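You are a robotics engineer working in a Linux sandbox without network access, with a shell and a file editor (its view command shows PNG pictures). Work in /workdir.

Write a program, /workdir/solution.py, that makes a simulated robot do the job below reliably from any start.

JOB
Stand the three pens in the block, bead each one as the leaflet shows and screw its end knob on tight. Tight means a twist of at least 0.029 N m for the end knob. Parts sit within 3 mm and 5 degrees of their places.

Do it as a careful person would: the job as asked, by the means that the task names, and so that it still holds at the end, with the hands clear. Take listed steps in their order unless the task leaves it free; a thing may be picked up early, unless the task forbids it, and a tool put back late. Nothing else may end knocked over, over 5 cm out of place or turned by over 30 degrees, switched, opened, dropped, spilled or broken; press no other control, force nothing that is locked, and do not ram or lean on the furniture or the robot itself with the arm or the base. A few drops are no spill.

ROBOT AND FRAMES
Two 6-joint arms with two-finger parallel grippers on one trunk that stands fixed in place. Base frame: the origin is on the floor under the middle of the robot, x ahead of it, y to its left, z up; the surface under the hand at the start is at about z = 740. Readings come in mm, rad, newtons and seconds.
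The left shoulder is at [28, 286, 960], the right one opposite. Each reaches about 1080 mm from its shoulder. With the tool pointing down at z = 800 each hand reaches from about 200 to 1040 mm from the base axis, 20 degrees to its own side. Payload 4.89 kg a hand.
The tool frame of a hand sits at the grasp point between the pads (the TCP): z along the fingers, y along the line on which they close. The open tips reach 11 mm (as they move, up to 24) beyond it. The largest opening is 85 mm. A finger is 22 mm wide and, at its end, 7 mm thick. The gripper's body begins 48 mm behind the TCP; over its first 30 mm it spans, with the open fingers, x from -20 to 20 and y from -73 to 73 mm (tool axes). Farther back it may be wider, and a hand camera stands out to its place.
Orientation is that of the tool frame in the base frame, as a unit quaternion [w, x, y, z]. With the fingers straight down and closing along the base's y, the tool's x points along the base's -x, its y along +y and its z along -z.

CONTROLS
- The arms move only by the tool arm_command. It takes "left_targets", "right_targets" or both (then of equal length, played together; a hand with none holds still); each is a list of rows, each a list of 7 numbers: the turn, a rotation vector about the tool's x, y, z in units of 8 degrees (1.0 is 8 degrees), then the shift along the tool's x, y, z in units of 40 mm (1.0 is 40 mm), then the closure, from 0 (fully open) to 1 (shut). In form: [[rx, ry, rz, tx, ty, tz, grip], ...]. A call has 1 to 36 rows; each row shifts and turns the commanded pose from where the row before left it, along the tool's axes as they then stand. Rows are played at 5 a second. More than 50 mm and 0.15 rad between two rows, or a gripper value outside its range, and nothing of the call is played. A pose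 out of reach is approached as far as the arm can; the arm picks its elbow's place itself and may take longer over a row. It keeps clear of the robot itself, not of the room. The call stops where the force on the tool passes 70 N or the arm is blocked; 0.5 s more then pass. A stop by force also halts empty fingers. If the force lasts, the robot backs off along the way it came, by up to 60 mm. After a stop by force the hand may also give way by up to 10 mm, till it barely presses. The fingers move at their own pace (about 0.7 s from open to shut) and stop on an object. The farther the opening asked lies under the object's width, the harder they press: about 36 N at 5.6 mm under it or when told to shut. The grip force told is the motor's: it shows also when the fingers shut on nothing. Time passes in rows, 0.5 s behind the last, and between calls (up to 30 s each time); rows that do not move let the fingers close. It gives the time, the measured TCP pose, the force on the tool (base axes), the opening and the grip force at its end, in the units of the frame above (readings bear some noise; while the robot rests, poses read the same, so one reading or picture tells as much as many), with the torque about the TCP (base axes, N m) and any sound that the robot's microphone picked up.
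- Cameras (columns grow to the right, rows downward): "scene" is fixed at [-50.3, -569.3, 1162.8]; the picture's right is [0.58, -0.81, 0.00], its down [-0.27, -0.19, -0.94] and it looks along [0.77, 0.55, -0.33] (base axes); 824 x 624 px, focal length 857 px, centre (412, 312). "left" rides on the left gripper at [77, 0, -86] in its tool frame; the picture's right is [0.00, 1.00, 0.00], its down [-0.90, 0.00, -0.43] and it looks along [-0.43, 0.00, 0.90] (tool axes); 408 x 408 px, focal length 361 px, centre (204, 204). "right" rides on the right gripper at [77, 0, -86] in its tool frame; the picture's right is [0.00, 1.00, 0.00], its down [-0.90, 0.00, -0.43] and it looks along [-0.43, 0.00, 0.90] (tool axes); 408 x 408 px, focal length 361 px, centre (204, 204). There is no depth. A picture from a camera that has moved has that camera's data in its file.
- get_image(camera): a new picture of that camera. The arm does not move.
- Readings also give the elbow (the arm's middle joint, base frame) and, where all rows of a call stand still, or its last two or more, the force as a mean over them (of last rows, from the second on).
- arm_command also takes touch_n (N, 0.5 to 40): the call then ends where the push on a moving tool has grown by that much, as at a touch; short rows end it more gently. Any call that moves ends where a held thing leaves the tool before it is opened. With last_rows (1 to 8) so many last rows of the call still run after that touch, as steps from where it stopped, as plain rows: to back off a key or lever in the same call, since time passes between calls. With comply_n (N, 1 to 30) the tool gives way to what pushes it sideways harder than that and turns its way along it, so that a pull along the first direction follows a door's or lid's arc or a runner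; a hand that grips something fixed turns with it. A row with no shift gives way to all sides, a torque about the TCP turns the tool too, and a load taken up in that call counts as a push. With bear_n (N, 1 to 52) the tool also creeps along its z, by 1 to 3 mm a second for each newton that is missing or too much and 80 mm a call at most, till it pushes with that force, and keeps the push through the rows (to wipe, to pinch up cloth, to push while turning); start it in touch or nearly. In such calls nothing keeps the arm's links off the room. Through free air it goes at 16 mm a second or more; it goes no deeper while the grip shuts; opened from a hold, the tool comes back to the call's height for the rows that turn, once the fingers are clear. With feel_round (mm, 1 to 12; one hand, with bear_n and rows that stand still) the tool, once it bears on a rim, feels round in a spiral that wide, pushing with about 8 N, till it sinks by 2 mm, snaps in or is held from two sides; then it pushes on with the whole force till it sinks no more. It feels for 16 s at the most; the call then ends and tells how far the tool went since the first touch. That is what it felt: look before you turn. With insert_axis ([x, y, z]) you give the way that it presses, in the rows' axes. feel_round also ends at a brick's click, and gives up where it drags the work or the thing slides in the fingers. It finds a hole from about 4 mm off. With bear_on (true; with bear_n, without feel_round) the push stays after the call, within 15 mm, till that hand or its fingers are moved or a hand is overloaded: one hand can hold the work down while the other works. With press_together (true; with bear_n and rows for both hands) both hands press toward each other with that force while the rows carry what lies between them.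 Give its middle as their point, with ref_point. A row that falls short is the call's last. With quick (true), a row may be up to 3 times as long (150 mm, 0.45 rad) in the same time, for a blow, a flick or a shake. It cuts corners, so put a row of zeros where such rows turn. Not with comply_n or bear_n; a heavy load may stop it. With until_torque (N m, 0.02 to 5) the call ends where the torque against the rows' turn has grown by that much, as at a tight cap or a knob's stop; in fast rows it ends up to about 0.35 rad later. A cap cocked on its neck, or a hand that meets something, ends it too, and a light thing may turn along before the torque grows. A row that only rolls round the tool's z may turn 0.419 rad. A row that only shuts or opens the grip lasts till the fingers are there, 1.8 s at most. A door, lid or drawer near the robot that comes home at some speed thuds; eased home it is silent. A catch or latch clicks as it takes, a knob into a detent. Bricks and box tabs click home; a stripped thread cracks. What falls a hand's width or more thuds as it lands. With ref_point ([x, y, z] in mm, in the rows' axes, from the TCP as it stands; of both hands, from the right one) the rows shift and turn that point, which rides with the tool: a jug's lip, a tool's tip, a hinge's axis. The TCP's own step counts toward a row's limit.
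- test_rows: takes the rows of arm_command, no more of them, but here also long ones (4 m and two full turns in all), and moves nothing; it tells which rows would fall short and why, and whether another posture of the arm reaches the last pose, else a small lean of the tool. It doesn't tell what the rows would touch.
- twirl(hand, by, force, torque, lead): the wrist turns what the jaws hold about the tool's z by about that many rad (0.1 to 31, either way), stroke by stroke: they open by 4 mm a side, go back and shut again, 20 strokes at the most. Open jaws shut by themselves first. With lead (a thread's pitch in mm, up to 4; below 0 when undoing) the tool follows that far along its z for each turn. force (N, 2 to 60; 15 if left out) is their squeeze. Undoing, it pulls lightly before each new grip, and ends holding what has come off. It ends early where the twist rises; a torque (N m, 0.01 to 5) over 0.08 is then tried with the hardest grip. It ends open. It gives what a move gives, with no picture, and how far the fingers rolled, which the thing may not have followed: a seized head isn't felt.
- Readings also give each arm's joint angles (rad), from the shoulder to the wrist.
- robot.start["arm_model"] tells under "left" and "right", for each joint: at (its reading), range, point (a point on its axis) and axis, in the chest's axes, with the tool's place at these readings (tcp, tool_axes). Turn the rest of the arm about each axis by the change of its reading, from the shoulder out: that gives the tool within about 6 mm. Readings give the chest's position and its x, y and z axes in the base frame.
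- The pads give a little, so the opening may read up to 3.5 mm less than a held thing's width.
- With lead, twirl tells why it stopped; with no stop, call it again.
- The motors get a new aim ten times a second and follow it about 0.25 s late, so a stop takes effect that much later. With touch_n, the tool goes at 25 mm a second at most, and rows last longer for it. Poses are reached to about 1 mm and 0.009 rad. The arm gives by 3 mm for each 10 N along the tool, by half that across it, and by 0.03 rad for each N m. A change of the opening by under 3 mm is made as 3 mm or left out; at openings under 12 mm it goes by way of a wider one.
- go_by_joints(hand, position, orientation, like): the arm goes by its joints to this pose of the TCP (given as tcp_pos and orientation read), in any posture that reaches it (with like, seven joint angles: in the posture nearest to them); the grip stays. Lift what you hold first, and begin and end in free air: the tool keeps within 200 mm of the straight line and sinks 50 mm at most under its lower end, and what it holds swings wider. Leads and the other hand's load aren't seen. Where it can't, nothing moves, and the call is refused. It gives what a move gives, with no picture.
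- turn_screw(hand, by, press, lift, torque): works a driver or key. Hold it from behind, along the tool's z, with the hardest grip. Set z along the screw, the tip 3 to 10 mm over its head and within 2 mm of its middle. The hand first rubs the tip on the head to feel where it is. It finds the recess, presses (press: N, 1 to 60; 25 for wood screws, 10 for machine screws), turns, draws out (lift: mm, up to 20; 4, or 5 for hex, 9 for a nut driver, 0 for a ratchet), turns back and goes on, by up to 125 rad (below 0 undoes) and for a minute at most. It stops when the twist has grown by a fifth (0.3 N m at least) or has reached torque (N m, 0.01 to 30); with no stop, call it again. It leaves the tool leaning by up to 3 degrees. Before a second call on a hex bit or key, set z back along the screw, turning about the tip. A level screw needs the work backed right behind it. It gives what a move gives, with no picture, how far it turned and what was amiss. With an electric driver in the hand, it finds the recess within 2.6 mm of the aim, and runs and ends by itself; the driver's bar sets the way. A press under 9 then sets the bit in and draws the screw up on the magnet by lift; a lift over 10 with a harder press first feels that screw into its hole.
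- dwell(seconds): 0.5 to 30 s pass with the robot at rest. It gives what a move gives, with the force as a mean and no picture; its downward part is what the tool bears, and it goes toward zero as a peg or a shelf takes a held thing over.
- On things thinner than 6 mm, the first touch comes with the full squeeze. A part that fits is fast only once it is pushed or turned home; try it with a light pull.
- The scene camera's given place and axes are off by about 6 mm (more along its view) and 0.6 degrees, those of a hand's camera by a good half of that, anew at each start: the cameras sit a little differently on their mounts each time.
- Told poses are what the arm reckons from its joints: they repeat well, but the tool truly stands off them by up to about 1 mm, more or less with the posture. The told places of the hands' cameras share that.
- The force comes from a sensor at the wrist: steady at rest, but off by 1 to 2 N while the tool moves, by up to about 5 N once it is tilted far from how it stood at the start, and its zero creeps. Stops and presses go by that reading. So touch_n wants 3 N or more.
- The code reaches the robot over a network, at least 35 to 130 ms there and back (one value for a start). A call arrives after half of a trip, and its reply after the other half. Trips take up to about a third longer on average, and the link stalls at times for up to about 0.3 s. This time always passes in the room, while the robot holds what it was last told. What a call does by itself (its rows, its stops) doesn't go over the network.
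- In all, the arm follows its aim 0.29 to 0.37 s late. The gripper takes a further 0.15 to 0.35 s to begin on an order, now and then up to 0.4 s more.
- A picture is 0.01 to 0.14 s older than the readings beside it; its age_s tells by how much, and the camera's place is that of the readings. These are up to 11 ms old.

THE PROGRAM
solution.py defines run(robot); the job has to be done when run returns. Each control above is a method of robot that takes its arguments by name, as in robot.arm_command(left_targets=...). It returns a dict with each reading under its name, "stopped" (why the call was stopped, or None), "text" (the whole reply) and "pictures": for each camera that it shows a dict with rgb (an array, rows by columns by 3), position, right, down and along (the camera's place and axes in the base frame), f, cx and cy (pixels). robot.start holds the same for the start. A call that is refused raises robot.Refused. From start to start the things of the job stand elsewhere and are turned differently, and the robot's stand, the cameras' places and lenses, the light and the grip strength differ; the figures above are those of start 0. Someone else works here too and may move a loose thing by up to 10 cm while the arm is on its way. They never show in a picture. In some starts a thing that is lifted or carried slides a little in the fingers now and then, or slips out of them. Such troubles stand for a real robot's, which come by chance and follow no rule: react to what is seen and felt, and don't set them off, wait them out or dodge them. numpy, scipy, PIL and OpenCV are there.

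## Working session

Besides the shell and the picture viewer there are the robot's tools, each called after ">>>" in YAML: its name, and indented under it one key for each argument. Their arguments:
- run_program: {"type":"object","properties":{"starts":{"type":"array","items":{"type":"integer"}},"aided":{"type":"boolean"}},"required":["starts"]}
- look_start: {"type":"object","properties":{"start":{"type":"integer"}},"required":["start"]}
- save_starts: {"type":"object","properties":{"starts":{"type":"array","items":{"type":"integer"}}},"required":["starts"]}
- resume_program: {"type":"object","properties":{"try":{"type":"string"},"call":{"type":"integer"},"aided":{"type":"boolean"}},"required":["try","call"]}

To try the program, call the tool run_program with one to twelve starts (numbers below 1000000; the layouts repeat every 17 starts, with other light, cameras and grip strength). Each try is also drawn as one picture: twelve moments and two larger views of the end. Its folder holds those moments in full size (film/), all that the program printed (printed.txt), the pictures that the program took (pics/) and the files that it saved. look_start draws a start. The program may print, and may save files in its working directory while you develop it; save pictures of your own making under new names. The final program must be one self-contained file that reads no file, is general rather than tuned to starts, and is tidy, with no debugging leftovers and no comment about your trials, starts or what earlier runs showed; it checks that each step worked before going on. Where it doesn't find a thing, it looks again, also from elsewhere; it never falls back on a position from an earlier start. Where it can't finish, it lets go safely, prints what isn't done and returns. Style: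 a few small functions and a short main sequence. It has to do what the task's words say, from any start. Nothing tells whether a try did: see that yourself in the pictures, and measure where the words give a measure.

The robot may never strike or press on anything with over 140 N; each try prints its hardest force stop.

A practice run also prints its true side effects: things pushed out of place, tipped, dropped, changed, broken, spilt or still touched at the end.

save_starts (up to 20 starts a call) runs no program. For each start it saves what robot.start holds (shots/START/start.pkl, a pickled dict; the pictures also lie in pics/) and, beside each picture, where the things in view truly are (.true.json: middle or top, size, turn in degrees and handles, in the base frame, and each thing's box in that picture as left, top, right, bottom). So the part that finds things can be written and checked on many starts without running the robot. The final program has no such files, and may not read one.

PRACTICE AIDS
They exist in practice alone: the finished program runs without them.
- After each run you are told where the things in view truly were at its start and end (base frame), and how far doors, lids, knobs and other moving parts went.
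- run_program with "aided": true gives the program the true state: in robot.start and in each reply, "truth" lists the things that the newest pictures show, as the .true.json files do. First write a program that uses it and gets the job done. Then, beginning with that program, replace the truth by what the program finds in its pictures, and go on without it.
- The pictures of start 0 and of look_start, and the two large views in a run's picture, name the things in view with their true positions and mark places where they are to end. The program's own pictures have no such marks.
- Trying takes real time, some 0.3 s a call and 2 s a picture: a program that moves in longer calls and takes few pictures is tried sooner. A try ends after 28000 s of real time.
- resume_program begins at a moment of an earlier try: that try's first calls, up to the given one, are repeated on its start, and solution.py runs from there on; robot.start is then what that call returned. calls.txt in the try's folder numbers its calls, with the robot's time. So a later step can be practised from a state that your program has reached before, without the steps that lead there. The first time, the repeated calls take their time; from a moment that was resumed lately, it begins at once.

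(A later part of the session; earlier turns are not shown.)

>>> run_program:
  starts: [15,16,26,30,32,33,35,38,40,41,42,44]
  aided: true

```text
start 15: the program ran to its end; ended at 1824 s after 759 calls; force stops 0; side effects: none; picture: runs/024_start15/film.png
truly, at the start (base frame, mm): pen block middle [688.0, 89.0, 763.0], turned -113.0 degrees; beadable pen middle [713.0, 303.0, 761.0], turned -94.0 degrees; small bead middle [706.0, -208.0, 755.0], turned -129.0 degrees; large bead middle [697.0, -64.0, 757.0], turned -130.0 degrees; hexagon bead middle [657.0, -219.0, 755.0], turned 88.0 degrees; beadable pen middle [710.0, 250.0, 761.0], turned -94.0 degrees; hexagon bead middle [556.0, -56.0, 755.0], turned -171.0 degrees; large bead middle [659.0, -159.0, 757.0], turned 88.0 degrees; small bead middle [574.0, -169.0, 755.0], turned -23.0 degrees; beadable pen middle [717.0, 354.0, 761.0], turned -94.0 degrees; large bead middle [597.0, -217.0, 757.0], turned 88.0 degrees; small bead middle [629.0, -75.0, 755.0], turned -164.0 degrees; hexagon bead middle [488.0, -167.0, 749.0], turned 85.0 degrees; end knob middle [542.0, -94.0, 755.0], turned 88.0 degrees; end knob middle [539.0, -154.0, 755.0], turned 88.0 degrees; end knob middle [537.0, -214.0, 755.0], turned 88.0 degrees
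truly, at the end (base frame, mm): pen block middle [688.0, 88.0, 763.0], turned -114.0 degrees; beadable pen middle [713.0, 144.0, 814.0], turned -68.0 degrees; beadable pen middle [689.0, 88.0, 814.0], turned -51.0 degrees; hexagon bead middle [689.0, 88.0, 836.0], turned -71.0 degrees; large bead middle [690.0, 88.0, 852.0], turned 137.0 degrees; beadable pen middle [664.0, 30.0, 814.0], turned -38.0 degrees; large bead middle [664.0, 30.0, 838.0], turned 152.0 degrees; hexagon bead middle [665.0, 29.0, 868.0], turned 167.0 degrees; pen rest middle [697.0, 303.0, 751.0], turned -94.0 degrees; bead board middle [634.0, -158.0, 744.0], turned -92.0 degrees; heart block middle [760.0, -385.0, 756.0], turned -82.0 degrees
[759] end: clock 1823.5 calls 759 pics 194 cpu 54 tight 3

start 16: the program ran to its end; ended at 2062 s after 887 calls; force stops 0; side effects: none; picture: runs/024_start16/film.png
truly, at the start (base frame, mm): pen block middle [753.0, -57.0, 763.0], turned -155.0 degrees; beadable pen middle [751.0, 243.0, 761.0], turned -54.0 degrees; small bead middle [578.0, -308.0, 747.0], turned -142.0 degrees; large bead middle [570.0, -171.0, 749.0], turned 76.0 degrees; hexagon bead middle [728.0, -331.0, 755.0], turned -165.0 degrees; beadable pen middle [783.0, 200.0, 761.0], turned -54.0 degrees; hexagon bead middle [780.0, -188.0, 755.0], turned -98.0 degrees; large bead middle [750.0, -266.0, 757.0], turned 92.0 degrees; small bead middle [690.0, -268.0, 755.0], turned 92.0 degrees; beadable pen middle [721.0, 285.0, 761.0], turned -54.0 degrees; large bead middle [692.0, -328.0, 757.0], turned 92.0 degrees; small bead middle [741.0, -183.0, 755.0], turned 16.0 degrees; hexagon bead middle [784.0, -322.0, 755.0], turned 53.0 degrees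; end knob middle [627.0, -210.0, 755.0], turned 92.0 degrees; end knob middle [630.0, -270.0, 755.0], turned 92.0 degrees; end knob middle [629.0, -322.0, 755.0], turned 180.0 degrees
truly, at the end (base frame, mm): pen block middle [753.0, -57.0, 763.0], turned -154.0 degrees; beadable pen middle [809.0, -32.0, 814.0], turned -128.0 degrees; small bead middle [808.0, -32.0, 836.0], turned -64.0 degrees; large bead middle [809.0, -33.0, 852.0], turned 23.0 degrees; hexagon bead middle [808.0, -33.0, 868.0], turned -83.0 degrees; beadable pen middle [752.0, -57.0, 814.0], turned -111.0 degrees; hexagon bead middle [752.0, -57.0, 836.0], turned -83.0 degrees; large bead middle [752.0, -57.0, 852.0], turned 139.0 degrees; small bead middle [751.0, -57.0, 868.0], turned 142.0 degrees; beadable pen middle [697.0, -85.0, 814.0], turned -130.0 degrees; large bead middle [697.0, -86.0, 838.0], turned 22.0 degrees; small bead middle [697.0, -86.0, 854.0], turned 73.0 degrees; hexagon bead middle [698.0, -86.0, 868.0], turned 97.0 degrees; end knob middle [698.0, -86.0, 882.0], turned 159.0 degrees; end knob middle [751.0, -57.0, 882.0], turned 106.0 degrees; end knob middle [808.0, -33.0, 882.0], turned -118.0 degrees
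[262] Mishap: the orange part does not go onto the black pen
[887] end: clock 2061.6 calls 887 pics 222 cpu 61 tight 3

start 26: the program ran to its end; ended at 1700 s after 735 calls; force stops 0; side effects: none; picture: runs/024_start26/film.png
truly, at the start (base frame, mm): pen block middle [664.0, -29.0, 763.0], turned 180.0 degrees; beadable pen middle [676.0, 184.0, 761.0], turned -68.0 degrees; small bead middle [686.0, -378.0, 755.0], turned 85.0 degrees; large bead middle [498.0, -197.0, 757.0], turned -171.0 degrees; hexagon bead middle [615.0, -376.0, 755.0], turned 144.0 degrees; beadable pen middle [696.0, 135.0, 761.0], turned -68.0 degrees; hexagon bead middle [699.0, -220.0, 755.0], turned -106.0 degrees; large bead middle [632.0, -313.0, 757.0], turned 85.0 degrees; small bead middle [478.0, -328.0, 755.0], turned -60.0 degrees; beadable pen middle [656.0, 232.0, 761.0], turned -68.0 degrees; large bead middle [543.0, -351.0, 757.0], turned -149.0 degrees; small bead middle [551.0, -231.0, 755.0], turned -24.0 degrees; hexagon bead middle [692.0, -318.0, 755.0], turned 85.0 degrees; end knob middle [518.0, -243.0, 755.0], turned 85.0 degrees; end knob middle [513.0, -302.0, 755.0], turned 85.0 degrees; end knob middle [507.0, -362.0, 755.0], turned 85.0 degrees
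truly, at the end (base frame, mm): pen block middle [666.0, -29.0, 763.0], turned 179.0 degrees; beadable pen middle [728.0, -31.0, 814.0], turned -130.0 degrees; small bead middle [729.0, -31.0, 836.0], turned 133.0 degrees; large bead middle [728.0, -32.0, 852.0], turned -123.0 degrees; hexagon bead middle [729.0, -33.0, 868.0], turned -142.0 degrees; beadable pen middle [665.0, -31.0, 814.0], turned -113.0 degrees; hexagon bead middle [665.0, -31.0, 836.0], turned -77.0 degrees; large bead middle [664.0, -32.0, 852.0], turned 152.0 degrees; small bead middle [664.0, -32.0, 868.0], turned 8.0 degrees; beadable pen middle [604.0, -30.0, 814.0], turned -116.0 degrees; large bead middle [604.0, -31.0, 838.0], turned -45.0 degrees; small bead middle [603.0, -31.0, 854.0], turned 90.0 degrees; hexagon bead middle [603.0, -32.0, 868.0], turned 163.0 degrees; end knob middle [729.0, -33.0, 882.0], turned 145.0 degrees; end knob middle [664.0, -32.0, 882.0], turned 117.0 degrees; end knob middle [604.0, -31.0, 882.0], turned 150.0 degrees
[735] end: clock 1700.0 calls 735 pics 188 cpu 48 tight 3

start 30: the program ran to its end; ended at 2387 s after 1032 calls; force stops 0; side effects: none; picture: runs/024_start30/film.png
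truly, at the start (base frame, mm): pen block middle [589.0, 71.0, 763.0], turned -162.0 degrees; beadable pen middle [585.0, 267.0, 761.0], turned -100.0 degrees; small bead middle [605.0, -284.0, 755.0], turned -90.0 degrees; large bead middle [464.0, -137.0, 757.0], turned 114.0 degrees; hexagon bead middle [550.0, -275.0, 755.0], turned 90.0 degrees; beadable pen middle [576.0, 214.0, 761.0], turned -100.0 degrees; hexagon bead middle [522.0, -180.0, 755.0], turned -150.0 degrees; large bead middle [550.0, -215.0, 757.0], turned 90.0 degrees; small bead middle [490.0, -215.0, 755.0], turned 90.0 degrees; beadable pen middle [594.0, 318.0, 761.0], turned -100.0 degrees; large bead middle [516.0, -281.0, 757.0], turned 94.0 degrees; small bead middle [570.0, -56.0, 747.0], turned 47.0 degrees; hexagon bead middle [375.0, -238.0, 749.0], turned -87.0 degrees; end knob middle [419.0, -144.0, 755.0], turned 42.0 degrees; end knob middle [430.0, -215.0, 755.0], turned 90.0 degrees; end knob middle [430.0, -275.0, 755.0], turned 90.0 degrees
truly, at the end (base frame, mm): pen block middle [589.0, 71.0, 763.0], turned -162.0 degrees; beadable pen middle [648.0, 88.0, 814.0], turned -116.0 degrees; small bead middle [647.0, 88.0, 836.0], turned -28.0 degrees; large bead middle [647.0, 88.0, 852.0], turned 157.0 degrees; hexagon bead middle [647.0, 88.0, 868.0], turned 169.0 degrees; beadable pen middle [590.0, 70.0, 814.0], turned -113.0 degrees; hexagon bead middle [589.0, 70.0, 836.0], turned 168.0 degrees; large bead middle [590.0, 69.0, 852.0], turned 152.0 degrees; small bead middle [590.0, 69.0, 868.0], turned 148.0 degrees; beadable pen middle [530.0, 51.0, 814.0], turned -131.0 degrees; large bead middle [530.0, 50.0, 838.0], turned 98.0 degrees; small bead middle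 [530.0, 51.0, 854.0], turned 95.0 degrees; hexagon bead middle [530.0, 50.0, 868.0], turned 110.0 degrees; end knob middle [530.0, 50.0, 882.0], turned -23.0 degrees; end knob middle [590.0, 68.0, 882.0], turned 126.0 degrees; end knob middle [647.0, 87.0, 882.0], turned 140.0 degrees
[173] Mishap: the yellow has moved
[229] Mishap: the yellow part has slid in the fingers
[786] Mishap: the brass part has slid in the fingers
[1032] end: clock 2387.3 calls 1032 pics 269 cpu 79 tight 3

start 32: the program ran to its end; ended at 1895 s after 849 calls; force stops 0; side effects: none; picture: runs/024_start32/film.png
truly, at the start (base frame, mm): pen block middle [688.0, 89.0, 763.0], turned -113.0 degrees; beadable pen middle [713.0, 303.0, 761.0], turned -94.0 degrees; small bead middle [706.0, -208.0, 755.0], turned -129.0 degrees; large bead middle [697.0, -64.0, 757.0], turned -130.0 degrees; hexagon bead middle [657.0, -218.0, 755.0], turned 88.0 degrees; beadable pen middle [710.0, 250.0, 761.0], turned -94.0 degrees; hexagon bead middle [556.0, -56.0, 755.0], turned -171.0 degrees; large bead middle [659.0, -158.0, 757.0], turned 88.0 degrees; small bead middle [574.0, -168.0, 755.0], turned -23.0 degrees; beadable pen middle [717.0, 355.0, 761.0], turned -94.0 degrees; large bead middle [597.0, -216.0, 757.0], turned 88.0 degrees; small bead middle [629.0, -74.0, 755.0], turned -164.0 degrees; hexagon bead middle [488.0, -167.0, 749.0], turned 85.0 degrees; end knob middle [542.0, -94.0, 755.0], turned 88.0 degrees; end knob middle [539.0, -154.0, 755.0], turned 88.0 degrees; end knob middle [537.0, -214.0, 755.0], turned 88.0 degrees
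truly, at the end (base frame, mm): pen block middle [685.0, 81.0, 763.0], turned -113.0 degrees; beadable pen middle [708.0, 138.0, 814.0], turned -69.0 degrees; small bead middle [708.0, 137.0, 836.0], turned -49.0 degrees; large bead middle [707.0, 137.0, 852.0], turned -92.0 degrees; hexagon bead middle [707.0, 137.0, 868.0], turned 171.0 degrees; beadable pen middle [685.0, 81.0, 814.0], turned -51.0 degrees; hexagon bead middle [686.0, 81.0, 836.0], turned -72.0 degrees; large bead middle [685.0, 81.0, 852.0], turned 151.0 degrees; small bead middle [685.0, 81.0, 868.0], turned 34.0 degrees; beadable pen middle [660.0, 24.0, 814.0], turned -38.0 degrees; large bead middle [660.0, 23.0, 838.0], turned 151.0 degrees; small bead middle [660.0, 23.0, 854.0], turned -110.0 degrees; hexagon bead middle [659.0, 23.0, 868.0], turned 109.0 degrees; end knob middle [660.0, 23.0, 882.0], turned 127.0 degrees; end knob middle [707.0, 137.0, 882.0], turned 132.0 degrees; end knob middle [686.0, 81.0, 882.0], turned 125.0 degrees
[449] Mishap: the brass has moved
[849] end: clock 1894.9 calls 849 pics 212 cpu 60 tight 3

start 33: the program ran to its end; ended at 2008 s after 858 calls; force stops 0; side effects: none; picture: runs/024_start33/film.png
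truly, at the start (base frame, mm): pen block middle [753.0, -56.0, 763.0], turned -155.0 degrees; beadable pen middle [751.0, 243.0, 761.0], turned -54.0 degrees; small bead middle [578.0, -308.0, 747.0], turned -142.0 degrees; large bead middle [570.0, -171.0, 749.0], turned 77.0 degrees; hexagon bead middle [728.0, -331.0, 755.0], turned -165.0 degrees; beadable pen middle [782.0, 200.0, 761.0], turned -54.0 degrees; hexagon bead middle [780.0, -188.0, 755.0], turned -98.0 degrees; large bead middle [750.0, -265.0, 757.0], turned 92.0 degrees; small bead middle [690.0, -267.0, 755.0], turned 92.0 degrees; beadable pen middle [721.0, 285.0, 761.0], turned -54.0 degrees; large bead middle [692.0, -327.0, 757.0], turned 92.0 degrees; small bead middle [741.0, -183.0, 755.0], turned 16.0 degrees; hexagon bead middle [784.0, -322.0, 755.0], turned 53.0 degrees; end knob middle [628.0, -210.0, 755.0], turned 92.0 degrees; end knob middle [630.0, -270.0, 755.0], turned 92.0 degrees; end knob middle [629.0, -322.0, 755.0], turned 180.0 degrees
truly, at the end (base frame, mm): pen block middle [753.0, -56.0, 763.0], turned -155.0 degrees; beadable pen middle [810.0, -30.0, 814.0], turned -114.0 degrees; small bead middle [809.0, -30.0, 836.0], turned -92.0 degrees; large bead middle [810.0, -31.0, 852.0], turned 6.0 degrees; hexagon bead middle [810.0, -30.0, 868.0], turned -82.0 degrees; beadable pen middle [754.0, -55.0, 814.0], turned -113.0 degrees; hexagon bead middle [754.0, -55.0, 836.0], turned -85.0 degrees; large bead middle [754.0, -54.0, 852.0], turned 55.0 degrees; small bead middle [754.0, -53.0, 868.0], turned 143.0 degrees; beadable pen middle [697.0, -84.0, 814.0], turned -127.0 degrees; large bead middle [697.0, -85.0, 838.0], turned 105.0 degrees; small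 bead middle [697.0, -85.0, 854.0], turned 45.0 degrees; hexagon bead middle [697.0, -85.0, 868.0], turned 95.0 degrees; end knob middle [696.0, -85.0, 882.0], turned 119.0 degrees; end knob middle [754.0, -54.0, 882.0], turned 105.0 degrees; end knob middle [810.0, -31.0, 882.0], turned -123.0 degrees
[346] Mishap: the teal part does not go onto the teal pen
[858] end: clock 2007.7 calls 858 pics 222 cpu 61 tight 3

start 35: the program ran to its end; ended at 1950 s after 868 calls; force stops 0; side effects: none; picture: runs/024_start35/film.png
truly, at the start (base frame, mm): pen block middle [786.0, 7.0, 763.0], turned 8.0 degrees; beadable pen middle [748.0, 221.0, 761.0], turned -99.0 degrees; small bead middle [553.0, -326.0, 748.0], turned -89.0 degrees; large bead middle [778.0, -150.0, 757.0], turned -141.0 degrees; hexagon bead middle [755.0, -324.0, 755.0], turned 95.0 degrees; beadable pen middle [740.0, 168.0, 761.0], turned -99.0 degrees; hexagon bead middle [653.0, -181.0, 755.0], turned -22.0 degrees; large bead middle [750.0, -264.0, 757.0], turned 95.0 degrees; small bead middle [690.0, -270.0, 755.0], turned 95.0 degrees; beadable pen middle [757.0, 272.0, 761.0], turned -99.0 degrees; large bead middle [695.0, -329.0, 757.0], turned 95.0 degrees; small bead middle [586.0, -168.0, 755.0], turned -32.0 degrees; hexagon bead middle [738.0, -164.0, 755.0], turned -2.0 degrees; end knob middle [625.0, -215.0, 755.0], turned 95.0 degrees; end knob middle [630.0, -275.0, 755.0], turned 95.0 degrees; end knob middle [635.0, -335.0, 755.0], turned 95.0 degrees
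truly, at the end (base frame, mm): pen block middle [787.0, 7.0, 763.0], turned 8.0 degrees; beadable pen middle [725.0, -3.0, 814.0], turned -112.0 degrees; large bead middle [724.0, -4.0, 852.0], turned 126.0 degrees; hexagon bead middle [724.0, -5.0, 868.0], turned 164.0 degrees; beadable pen middle [787.0, 7.0, 814.0], turned -159.0 degrees; hexagon bead middle [788.0, 6.0, 836.0], turned 40.0 degrees; large bead middle [788.0, 6.0, 852.0], turned 134.0 degrees; small bead middle [788.0, 6.0, 868.0], turned 143.0 degrees; beadable pen middle [847.0, 15.0, 814.0], turned -162.0 degrees; large bead middle [847.0, 15.0, 838.0], turned 57.0 degrees; small bead middle [846.0, 14.0, 854.0], turned -78.0 degrees; hexagon bead middle [846.0, 14.0, 868.0], turned -61.0 degrees; end knob middle [846.0, 13.0, 882.0], turned 141.0 degrees; end knob middle [789.0, 6.0, 882.0], turned 103.0 degrees; end knob middle [724.0, -5.0, 882.0], turned 150.0 degrees; pen rest middle [732.0, 221.0, 751.0], turned -99.0 degrees
[868] end: clock 1949.6 calls 868 pics 209 cpu 59 tight 3

start 38: the program ran to its end; ended at 2086 s after 914 calls; force stops 0; side effects: none; picture: runs/024_start38/film.png
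truly, at the start (base frame, mm): pen block middle [669.0, 79.0, 763.0], turned -82.0 degrees; beadable pen middle [699.0, 290.0, 761.0], turned -92.0 degrees; small bead middle [524.0, -188.0, 755.0], turned -166.0 degrees; large bead middle [589.0, 3.0, 750.0], turned 42.0 degrees; hexagon bead middle [680.0, -228.0, 755.0], turned 90.0 degrees; beadable pen middle [697.0, 237.0, 761.0], turned -92.0 degrees; hexagon bead middle [718.0, -38.0, 749.0], turned -177.0 degrees; large bead middle [679.0, -168.0, 757.0], turned 90.0 degrees; small bead middle [619.0, -168.0, 755.0], turned 90.0 degrees; beadable pen middle [701.0, 342.0, 761.0], turned -92.0 degrees; large bead middle [620.0, -228.0, 757.0], turned 90.0 degrees; small bead middle [707.0, -92.0, 755.0], turned -176.0 degrees; hexagon bead middle [658.0, -134.0, 755.0], turned 7.0 degrees; end knob middle [559.0, -108.0, 755.0], turned 90.0 degrees; end knob middle [559.0, -168.0, 755.0], turned 90.0 degrees; end knob middle [560.0, -228.0, 755.0], turned 90.0 degrees
truly, at the end (base frame, mm): pen block middle [668.0, 78.0, 763.0], turned -82.0 degrees; beadable pen middle [660.0, 138.0, 814.0], turned -114.0 degrees; small bead middle [660.0, 138.0, 836.0], turned -168.0 degrees; large bead middle [660.0, 138.0, 852.0], turned 132.0 degrees; hexagon bead middle [659.0, 138.0, 868.0], turned 113.0 degrees; beadable pen middle [669.0, 77.0, 814.0], turned -86.0 degrees; hexagon bead middle [669.0, 78.0, 836.0], turned -19.0 degrees; large bead middle [669.0, 77.0, 852.0], turned 151.0 degrees; small bead middle [669.0, 77.0, 868.0], turned 150.0 degrees; beadable pen middle [678.0, 16.0, 814.0], turned -86.0 degrees; large bead middle [678.0, 15.0, 838.0], turned 147.0 degrees; small bead middle [677.0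, 15.0, 854.0], turned -135.0 degrees; hexagon bead middle [678.0, 14.0, 868.0], turned 43.0 degrees; end knob middle [678.0, 15.0, 882.0], turned 118.0 degrees; end knob middle [660.0, 138.0, 882.0], turned 106.0 degrees; end knob middle [669.0, 77.0, 882.0], turned 113.0 degrees
[392] Mishap: the right arm stopped in row 7 (right hand): the held thing left the tool; the commanded pose is now t
[535] Mishap: the right arm stopped in row 15 (right hand): the held thing left the tool; the commanded pose is now 
[829] Mishap: the brass part does not sit on the black pen
[914] end: clock 2086.0 calls 914 pics 239 cpu 72 tight 3

start 40: the program ran to its end; ended at 2151 s after 919 calls; force stops 0; side effects: none; picture: runs/024_start40/film.png
truly, at the start (base frame, mm): pen block middle [623.0, 9.0, 763.0], turned -58.0 degrees; beadable pen middle [593.0, 222.0, 761.0], turned -98.0 degrees; small bead middle [673.0, -322.0, 755.0], turned -88.0 degrees; large bead middle [536.0, -211.0, 757.0], turned -12.0 degrees; hexagon bead middle [608.0, -330.0, 755.0], turned 90.0 degrees; beadable pen middle [585.0, 170.0, 761.0], turned -98.0 degrees; hexagon bead middle [463.0, -142.0, 749.0], turned -175.0 degrees; large bead middle [607.0, -270.0, 757.0], turned 90.0 degrees; small bead middle [547.0, -271.0, 755.0], turned 90.0 degrees; beadable pen middle [600.0, 274.0, 761.0], turned -98.0 degrees; large bead middle [548.0, -331.0, 757.0], turned 90.0 degrees; small bead middle [448.0, -209.0, 754.0], turned 180.0 degrees; hexagon bead middle [604.0, -119.0, 747.0], turned -67.0 degrees; end knob middle [487.0, -211.0, 755.0], turned 90.0 degrees; end knob middle [487.0, -271.0, 755.0], turned 90.0 degrees; end knob middle [488.0, -331.0,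 755.0], turned 90.0 degrees
truly, at the end (base frame, mm): pen block middle [622.0, 9.0, 763.0], turned -58.0 degrees; beadable pen middle [589.0, 60.0, 814.0], turned -116.0 degrees; small bead middle [589.0, 60.0, 836.0], turned -106.0 degrees; large bead middle [589.0, 60.0, 852.0], turned 65.0 degrees; hexagon bead middle [589.0, 60.0, 868.0], turned 170.0 degrees; beadable pen middle [623.0, 8.0, 814.0], turned -68.0 degrees; hexagon bead middle [623.0, 8.0, 836.0], turned 165.0 degrees; large bead middle [623.0, 8.0, 852.0], turned 145.0 degrees; small bead middle [624.0, 7.0, 868.0], turned 150.0 degrees; beadable pen middle [655.0, -44.0, 814.0], turned -69.0 degrees; large bead middle [655.0, -44.0, 838.0], turned 162.0 degrees; small bead middle [655.0, -44.0, 854.0], turned -154.0 degrees; hexagon bead middle [656.0, -45.0, 868.0], turned -79.0 degrees; end knob middle [655.0, -45.0, 882.0], turned 142.0 degrees; end knob middle [624.0, 7.0, 882.0], turned 125.0 degrees; end knob middle [589.0, 60.0, 882.0], turned 172.0 degrees
[179] Mishap: the white part does not go onto the pink pen
[353] Mishap: the right arm stopped in row 3 (right hand): the held thing left the tool; the commanded pose is now t
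[919] end: clock 2151.0 calls 919 pics 242 cpu 68 tight 3

start 41: the program ran to its end; ended at 2452 s after 1102 calls; force stops 0; side effects: none; picture: runs/024_start41/film.png
truly, at the start (base frame, mm): pen block middle [758.0, 63.0, 763.0], turned 150.0 degrees; beadable pen middle [716.0, 270.0, 761.0], turned -91.0 degrees; small bead middle [766.0, -237.0, 755.0], turned -148.0 degrees; large bead middle [656.0, -71.0, 749.0], turned -96.0 degrees; hexagon bead middle [700.0, -273.0, 755.0], turned 95.0 degrees; beadable pen middle [715.0, 217.0, 761.0], turned -91.0 degrees; hexagon bead middle [749.0, -119.0, 755.0], turned 109.0 degrees; large bead middle [695.0, -213.0, 757.0], turned 95.0 degrees; small bead middle [606.0, -187.0, 755.0], turned 167.0 degrees; beadable pen middle [718.0, 322.0, 761.0], turned -91.0 degrees; large bead middle [640.0, -278.0, 757.0], turned 95.0 degrees; small bead middle [598.0, -119.0, 755.0], turned 179.0 degrees; hexagon bead middle [646.0, -153.0, 755.0], turned -18.0 degrees; end knob middle [517.0, -81.0, 746.0], turned -123.0 degrees; end knob middle [576.0, -223.0, 755.0], turned 95.0 degrees; end knob middle [581.0, -283.0, 755.0], turned 95.0 degrees
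truly, at the end (base frame, mm): pen block middle [758.0, 64.0, 763.0], turned 149.0 degrees; beadable pen middle [811.0, 33.0, 814.0], turned -99.0 degrees; small bead middle [811.0, 33.0, 836.0], turned -150.0 degrees; large bead middle [811.0, 34.0, 852.0], turned 106.0 degrees; hexagon bead middle [811.0, 34.0, 868.0], turned 61.0 degrees; beadable pen middle [758.0, 63.0, 814.0], turned -115.0 degrees; hexagon bead middle [758.0, 62.0, 836.0], turned 169.0 degrees; large bead middle [757.0, 62.0, 852.0], turned -149.0 degrees; small bead middle [757.0, 62.0, 868.0], turned -148.0 degrees; beadable pen middle [705.0, 94.0, 814.0], turned -113.0 degrees; large bead middle [704.0, 93.0, 838.0], turned 150.0 degrees; small bead middle [705.0, 93.0, 854.0], turned 129.0 degrees; hexagon bead middle [705.0, 93.0, 868.0], turned 48.0 degrees; end knob middle [705.0, 92.0, 882.0], turned 171.0 degrees; end knob middle [811.0, 35.0, 882.0], turned 147.0 degrees; end knob middle [757.0, 62.0, 882.0], turned 120.0 degrees
[295] Mishap: the pink part does not go onto the pink pen
[387] Mishap: the pink part does not go onto the pink pen
[554] Mishap: the blue part does not go onto the black pen
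[1102] end: clock 2451.5 calls 1102 pics 276 cpu 80 tight 3

start 42: the program ran to its end; ended at 2056 s after 847 calls; force stops 0; side effects: none; picture: runs/024_start42/film.png
truly, at the start (base frame, mm): pen block middle [614.0, -48.0, 763.0], turned -15.0 degrees; beadable pen middle [622.0, 187.0, 761.0], turned -89.0 degrees; small bead middle [669.0, -378.0, 755.0], turned 90.0 degrees; large bead middle [555.0, -222.0, 757.0], turned -89.0 degrees; hexagon bead middle [609.0, -378.0, 755.0], turned 90.0 degrees; beadable pen middle [623.0, 134.0, 761.0], turned -89.0 degrees; hexagon bead middle [467.0, -196.0, 749.0], turned 179.0 degrees; large bead middle [609.0, -318.0, 757.0], turned 90.0 degrees; small bead middle [549.0, -318.0, 755.0], turned 90.0 degrees; beadable pen middle [621.0, 239.0, 761.0], turned -89.0 degrees; large bead middle [569.0, -382.0, 757.0], turned 71.0 degrees; small bead middle [590.0, -230.0, 755.0], turned -174.0 degrees; hexagon bead middle [651.0, -192.0, 749.0], turned 176.0 degrees; end knob middle [488.0, -258.0, 755.0], turned 90.0 degrees; end knob middle [489.0, -318.0, 755.0], turned 90.0 degrees; end knob middle [489.0, -378.0, 755.0], turned 90.0 degrees
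truly, at the end (base frame, mm): pen block middle [614.0, -48.0, 763.0], turned -14.0 degrees; beadable pen middle [553.0, -32.0, 814.0], turned -129.0 degrees; small bead middle [552.0, -33.0, 836.0], turned 164.0 degrees; large bead middle [552.0, -32.0, 852.0], turned -58.0 degrees; hexagon bead middle [552.0, -33.0, 868.0], turned 165.0 degrees; beadable pen middle [613.0, -48.0, 814.0], turned -171.0 degrees; beadable pen middle [673.0, -64.0, 814.0], turned -172.0 degrees; large bead middle [673.0, -64.0, 838.0], turned -179.0 degrees; small bead middle [673.0, -65.0, 854.0], turned -126.0 degrees; hexagon bead middle [672.0, -65.0, 868.0], turned -19.0 degrees; end knob middle [672.0, -65.0, 882.0], turned 142.0 degrees; pen rest middle [606.0, 184.0, 751.0], turned -89.0 degrees; bead board middle [584.0, -318.0, 744.0], turned -90.0 degrees
[847] end: clock 2055.9 calls 847 pics 213 cpu 68 tight 3

start 44: the program ran to its end; ended at 1721 s after 758 calls; force stops 0; side effects: none; picture: runs/024_start44/film.png
truly, at the start (base frame, mm): pen block middle [608.0, -77.0, 763.0], turned 37.0 degrees; beadable pen middle [590.0, 139.0, 761.0], turned -121.0 degrees; small bead middle [586.0, -360.0, 755.0], turned 180.0 degrees; large bead middle [598.0, -150.0, 750.0], turned 7.0 degrees; hexagon bead middle [556.0, -369.0, 755.0], turned 89.0 degrees; beadable pen middle [563.0, 94.0, 761.0], turned -121.0 degrees; hexagon bead middle [469.0, -298.0, 755.0], turned -99.0 degrees; large bead middle [557.0, -309.0, 757.0], turned 89.0 degrees; small bead middle [383.0, -222.0, 747.0], turned -73.0 degrees; beadable pen middle [617.0, 183.0, 761.0], turned -121.0 degrees; large bead middle [471.0, -374.0, 757.0], turned 29.0 degrees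; small bead middle [471.0, -199.0, 755.0], turned -71.0 degrees; hexagon bead middle [607.0, -271.0, 755.0], turned 66.0 degrees; end knob middle [438.0, -247.0, 755.0], turned 89.0 degrees; end knob middle [437.0, -307.0, 755.0], turned 89.0 degrees; end knob middle [436.0, -367.0, 755.0], turned 89.0 degrees
truly, at the end (base frame, mm): pen block middle [608.0, -77.0, 763.0], turned 37.0 degrees; beadable pen middle [559.0, -116.0, 814.0], turned -130.0 degrees; large bead middle [559.0, -117.0, 852.0], turned 54.0 degrees; hexagon bead middle [558.0, -118.0, 868.0], turned 157.0 degrees; beadable pen middle [608.0, -78.0, 814.0], turned -128.0 degrees; hexagon bead middle [608.0, -78.0, 836.0], turned 39.0 degrees; large bead middle [608.0, -79.0, 852.0], turned 156.0 degrees; small bead middle [609.0, -79.0, 868.0], turned 85.0 degrees; beadable pen middle [657.0, -39.0, 814.0], turned -131.0 degrees; large bead middle [657.0, -40.0, 838.0], turned 63.0 degrees; hexagon bead middle [658.0, -39.0, 868.0], turned 101.0 degrees; end knob middle [559.0, -118.0, 882.0], turned 130.0 degrees; end knob middle [608.0, -79.0, 882.0], turned 115.0 degrees; end knob middle [658.0, -39.0, 882.0], turned 134.0 degrees; pen rest middle [576.0, 146.0, 751.0], turned -121.0 degrees; bead board middle [532.0, -308.0, 744.0], turned -91.0 degrees
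[758] end: clock 1721.4 calls 758 pics 192 cpu 54 tight 3
```

```bash
cd /workdir; python st.py 24 | cut -c1-330; grep -c leant runs/024_*/log.txt | grep -v ":0"; grep -h "HELD\|pen_slide" runs/024_*/log.txt | awk '$2=="HELD" || ($3>3||$3<-3)' | cut -c1-120 | head -40; grep -B14 -A14 "does not sit" runs/024_start38/log.txt | cut -c1-190
```

```text
== 15 minq {'white': 0.68, 'other': 0.49, 'rod': 0.43, 'block': 0.22, 'pen': 0.73}
  slip [1.0] False []
  pecks brass[-0.8, 3.2] brass[-0.3, -0.3, 3.9] brass[-0.4, 3.9]
  tight | 6.0t stops1 0.07,0.08,0.1,0.01 | 6.1t stops2 0.08,0.06,0.09,0.01 | 6.0t stops1 0.09,0.09,0.1,0.0
== 16 minq {'white': 0.66, 'other': 0.54, 'rod': 0.57, 'block': 0.28, 'pen': 0.68}
  slip [-1.0, -1.0, 1.2, 1.4] False [('orange 3', 'q0.12')]
  pecks orange[5.5, 5.7, 5.7, 5.9, -0.9, 0.1, 6.6, 6.3, 6.7, 6.5] teal[-1.2, 15.9] brass[-0.9, 3.3] brass[-0.5, -0.5, -0.5, -0.6, -0.4, -0.6, -0.5, -0.6, -0.6, -0.5, -0.6, 3.7] brass[-0.3, -0.3, 3.8]
  tight | 6.0t stops1 -0.06,0.08,0.1,0.0 | 6.1t stops1 0.07,0.07,0.09,-0.02 | 6.0t stops1 0.07,0.08,0.06,-0.01
== 26 minq {'white': 0.72, 'other': 0.54, 'rod': 0.56, 'block': 0.27, 'pen': 0.67}
  slip [1.0] False []
  pecks brass[-1.0, 3.2] brass[0.2, 4.4] brass[0.1, 4.3]
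  tight | 6.0t stops1 0.05,0.06,0.07,0.01 | 6.1t stops1 0.05,0.04,0.07,0.0 | 6.0t stops1 0.05,0.06,0.09,-0.02
== 30 minq {'white': 0.82, 'other': 0.44, 'rod': 0.58, 'block': 0.26, 'pen': 0.7}
  slip [-2.2, 3.0, -1.0] False [('yellow 1', 'q0.00'), ('yellow 3', 'q0.11'), ('yellow 3', 'q0.12'), ('brass 3', 'q0.15')]
  pecks brass[-0.7, 3.3] brass[-0.5, 3.5] brass[] brass[-0.6, -0.7, -0.4, -0.5, -0.5, -0.6, -0.3, -0.2, 3.6]
  tight | 6.1t stops1 0.07,0.08,0.09,0.0 | 6.1t stops1 0.06,0.07,0.08,0.0 | 6.0t stops1 0.07,0.07,0.08,-0.02
== 32 minq {'white': 0.77, 'other': 0.56, 'rod': 0.63, 'block': 0.23, 'pen': 0.68}
  slip [-1.6] False [('brass 1', 'q0.00'), ('brass 3', 'q0.18')]
  pecks brass[] brass[-1.0, -0.8, -1.0, -0.9, 3.3] brass[-0.5, -0.3, -0.5, 3.8] brass[-0.3, -0.1, 0.0, -0.2, -0.1, -0.2, -0.3, -0.2, -0.2, -0.2, -0.2, -0.4, 4.2]
  tight | 6.1t stops1 0.08,0.08,0.11,-0.01 | 6.1t stops2 0.06,0.06,0.08,-0.01 | 6.0t stops1 0.06,0.06,0.08,0.0
== 33 minq {'white': 0.74, 'other': 0.52, 'rod': 0.5, 'block': 0.26, 'pen': 0.74}
  slip [-1.2, 1.0] False [('teal 3', 'q0.46')]
  pecks teal[5.3, -1.1, -1.0, 5.6, -1.4, 5.7, 5.4, -1.2, 6.0, -1.6] brass[-0.5, 3.6] brass[-0.9, 3.0] brass[-0.1, 4.1]
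  tight | 6.0t stops1 0.09,0.09,0.11,0.02 | 6.1t stops1 0.1,0.07,0.12,0.01 | 6.1t stops1 0.08,0.09,0.12,0.0
== 35 minq {'white': 0.58, 'other': 0.53, 'rod': 0.55, 'block': 0.26, 'pen': 0.61}
  slip [] False []
  pecks brass[-1.4, -1.3, 2.7] brass[-0.3, 3.7] brass[0.3, 4.4]
  tight | 6.1t stops2 0.06,0.03,0.07,-0.03 | 6.1t stops2 0.06,0.07,0.08,-0.02 | 6.0t stops1 0.07,0.09,0.1,0.0
== 38 minq {'white': 0.58, 'other': 0.33, 'rod': 0.34, 'block': 0.26, 'pen': 0.66}
  slip [-1.6, -1.4, -1.0] False [('purple 3', 'q0.24'), ('brass 3', 'q0.08')]
  pecks brass[] brass[-0.3, -0.3, -0.4, 3.9] brass[0.5, 0.2, 0.4, 4.1] brass[-0.3, 3.5]
  tight | 6.0t stops1 0.04,0.02,0.07,-0.02 | 6.2t stops1 0.04,0.05,0.06,-0.02 | 6.0t stops1 0.05,0.05,0.07,-0.03
       <392> r [677.5, -170.9, 929.8] F[-0.4, 0.9, 0.3] Tz-0.03 g0.0 j-0.894 heard: thud 7 (right held thing left the tool; the commanded pose is now
       <535> r [611.9, -24.3, 904.3] F[0.3, 0.7, 0.3] Tz-0.01 g0.0 j0.021 heard: thud 15 (right held thing left the tool; the commanded pose is no
== 40 minq {'white': 0.81, 'other': 0.46, 'rod': 0.56, 'block': 0.26, 'pen': 0.69}
  slip [1.2, 1.0] False [('white 3', 'q0.14'), ('white 3', 'q0.30'), ('pink 3', 'q0.13')]
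  pecks white[5.0, 4.9, 5.1, 5.2, -1.3, 5.1, -0.8, 5.3, -0.4, 0.0] brass[-0.3, 3.7] brass[-0.4, 3.7] brass[-0.6, 3.4]
  tight | 6.0t stops1 0.05,0.06,0.08,-0.01 | 6.1t stops1 0.06,0.06,0.08,-0.01 | 6.0t stops1 0.06,0.07,0.09,0.0
== 41 minq {'white': 0.76, 'other': 0.47, 'rod': 0.61, 'block': 0.26, 'pen': 0.71}
  slip [-1.2, -1.0] False [('pink 3', 'q0.14'), ('pink 3', 'q0.13'), ('teal 3', 'q0.00'), ('blue 3', 'q0.13')]
  pecks pink[-1.2, -1.3, -1.1, -1.6, 6.2, -0.5, -0.6, -0.5, -1.0, 6.8] pink[-0.6, -0.9, -0.7, -0.8, -0.5, -1.0, -1.1, -1.2, -1.5, -0.9] blue[-1.1, -1.0, -1.2, -1.1, -0.8, -1.0, -1.0, -0.9, -0.9, -0.8] brass[-0.6, 3.4] brass[-0.6, -0.4, 3.5] brass[-0.5, -0.3, -0.3, -0.3, -0.2, 3.8]
  tight | 6.0t stops1 0.09,0.09,0.1,0.02 | 6.1t stops1 0.06,0.07,0.09,0.0 | 6.1t stops1 0.06,0.08,0.1,0.0
== 42 minq {'white': 0.66, 'other': 0.52, 'rod': 0.53, 'block': 0.24, 'pen': 0.68}
  slip [-1.0] False []
  pecks brass[-0.9, 3.2] brass[-1.0, 3.0] brass[-0.4, 3.6]
  tight | 6.0t stops1 0.08,0.07,0.1,0.02 | 6.1t stops1 0.08,0.07,0.09,0.0 | 6.0t stops1 0.06,0.08,0.09,0.01
== 44 minq {'white': 0.74, 'other': 0.54, 'rod': 0.56, 'block': 0.24, 'pen': 0.64}
  slip [1.6, 1.4, 1.2] False []
  pecks brass[-0.5, 3.7] brass[-0.6, 3.8] brass[-0.1, 3.7]
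  tight | 6.5t stops2 0.08,0.07,0.1,0.01 | 6.1t stops1 0.06,0.07,0.08,-0.02 | 6.1t stops1 0.07,0.09,0.11,0.0
  [pic79] HELD large bead off[-0.6, -0.5, 0.0] T14 exp0 gap19.2
  [pic80] HELD large bead off[0.3, -0.6, -1.0] T14 exp0 gap19.2
  [pic81] HELD large bead off[-0.3, 0.1, -0.4] T14 exp0 gap19.2
  [pic82] HELD large bead off[-0.2, -0.6, -0.6] T14 exp0 gap19.2
  [pic83] HELD large bead off[-0.2, 0.1, -0.6] T14 exp0 gap19.2
  [pic220] HELD end knob off[0.2, 0.5, -41.9] T1 exp0 gap9.2
  [pic221] HELD end knob off[0.4, -0.5, -42.0] T1 exp0 gap9.2
  [pic222] HELD end knob off[0.1, 0.4, -42.2] T1 exp0 gap9.2
  [pic102] HELD large bead off[0.7, -0.1, 0.4] T13 exp3 gap19.1
  [pic103] HELD large bead off[1.0, -0.3, -0.2] T13 exp3 gap19.1
  [pic104] HELD large bead off[1.3, 0.1, -0.4] T13 exp3 gap19.1
  [pic105] HELD large bead off[0.9, 0.1, 0.2] T13 exp3 gap18.7
  [pic106] HELD large bead off[0.6, -0.0, -0.0] T13 exp3 gap18.7
  [pic107] HELD large bead off[0.4, -0.1, -0.4] T13 exp3 gap18.7
  [pic129] HELD hexagon bead off[-1.8, 0.8, 2.0] T0 exp2 gap17.2
  [pic56] HELD small bead off[-2.4, -0.2, 1.9] T0 exp4 gap16.0
  [pic70] HELD hexagon bead off[-1.8, -0.6, 2.3] T0 exp1 gap17.2
  [pic95] HELD large bead off[-1.2, 0.0, 2.6] T0 exp4 gap19.6
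  [pic96] HELD large bead off[-1.5, 0.2, 2.8] T0 exp4 gap19.6
  [pic153] HELD small bead off[-1.4, -0.0, 2.4] T0 exp4 gap15.6
  [pic53] HELD small bead off[-1.3, 1.0, 0.0] T21 exp4 gap15.2
  [pic54] HELD small bead off[0.2, -1.2, 0.7] T21 exp4 gap15.2
  [pic55] HELD small bead off[1.0, 0.9, 0.4] T21 exp4 gap15.2
  [pic56] HELD small bead off[-0.9, 1.1, 0.5] T20 exp4 gap15.2
  [pic57] HELD small bead off[-0.3, -1.3, -0.1] T20 exp4 gap15.2
  [pic58] HELD small bead off[1.0, 0.3, -0.4] T23 exp4 gap15.2
  [pic88] HELD large bead off[0.8, 0.6, -1.7] T168 exp2 gap18.7
  [pic89] HELD large bead off[0.6, -0.3, -2.5] T168 exp2 gap18.7
  [pic90] HELD large bead off[1.2, -0.8, -1.9] T168 exp2 gap18.7
  [pic91] HELD large bead off[0.7, 0.4, -2.1] T168 exp2 gap18.7
  [pic92] HELD large bead off[0.3, -0.2, -2.0] T168 exp2 gap18.7
  [pic113] HELD large bead off[0.3, -0.2, -3.0] T162 exp2 gap19.6
  [pic114] HELD large bead off[1.5, 0.1, -3.0] T163 exp2 gap19.6
  [pic115] HELD large bead off[0.9, 0.4, -2.4] T163 exp2 gap19.6
  [pic116] HELD large bead off[0.3, -0.2, -2.5] T162 exp3 gap19.6
  [pic158] HELD small bead off[0.8, 0.6, 0.2] T17 exp3 gap15.6
  [pic159] HELD small bead off[0.3, -0.7, -0.2] T17 exp3 gap15.6
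  [pic160] HELD small bead off[0.8, 0.1, -0.4] T17 exp3 gap15.6
  [pic161] HELD small bead off[0.8, 0.4, -0.1] T16 exp3 gap15.6
  [pic162] HELD small bead off[0.7, -0.0, -0.2] T16 exp3 gap15.6
  [pic222] measure_part P([560.3, -109.2, 755.8] sl0.3 b140) q0.70 true end knob d[0.3, -1.2, 0.8] T0
[804 t1825 pic222] take  R brass P([560.3, -109.2, 755.8] sl0.3 b140) P([560.3, -109.2, 774.3] sl180.0 b0)
  [pic223] shows brass 1 True q0.92
  [pic226] measure_block P([670.0, 77.3, 788.5] sl0.0 b0) q0.27
  [pic226] slippage -0.400
  [pic226] check_grip None P([-0.1, 0.0, 18.3] sl179.7 b141)
  [pic226] measure_rod P([678.9, 15.9, 747.3] sl0.4 b-126) q0.34 top [678.3, 15.1, 882.3] true beadable pen d[1.6, -0.5, 0.8] T0
    <818> r [679.2, 18.0, 907.9] F[-0.5, 0.5, 2.0] Tz-0.02 g12.4 j-2.44 7 (right force on the tool changed by as much as was asked; 
  [pic226] peck -0.307
    <820> r [678.4, 15.2, 904.1] F[-0.2, 0.6, 1.5] Tz-0.04 g12.4 j-2.443 9 (right force on the tool changed by as much as was asked; 
  [pic226] peck 3.493
  [pic229] measure_block P([670.0, 77.3, 788.5] sl0.0 b0) q0.28
  [pic229] shows brass 3 True q0.34
  [pic229] measure_part P([680.6, 13.3, 887.6] sl153.1 b153) q0.50 true end knob d[1.6, -1.7, 3.6] T1
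Mishap: the brass part does not sit on the black pen
[829 t1882 pic229] withdraw 
  [pic232] measure_block P([670.0, 77.3, 788.5] sl0.0 b0) q0.26
  [pic232] shows brass 3 True q0.33
  [pic232] measure_part P([680.0, 14.1, 887.1] sl159.8 b-57) q0.43 true end knob d[1.0, -0.9, 3.1] T1
[838 t1904 pic232] screw_knob  black
  [pic232] barrel_hold (R,P([663.7, 14.0, 815.0] sl124.0 b8))
  [pic235] measure_block P([670.0, 77.3, 788.5] sl0.0 b0) q0.28
  [pic235] shows brass 3 True q0.47
  [pic235] measure_part P([680.0, 13.8, 885.5] sl0.6 b-45) q0.52 true end knob d[1.0, -1.2, 1.5] T1
[852 t1947 pic235] take  R brass P([680.0, 13.8, 885.5] sl0.6 b-45) P([680.0, 13.8, 905.0] sl180.0 b0)
  [pic236] shows brass 1 True q0.71
[859 t1957 pic236] turn_tight R
    <860> r [678.9, 16.2, 905.1] F[-0.4, 1.4, 1.1] Tz-0.04 g12.4 j2.096
    <861> r [678.9, 16.2, 905.2] F[-0.4, 1.0, 1.1] Tz-0.04 g22.4 j2.096
```

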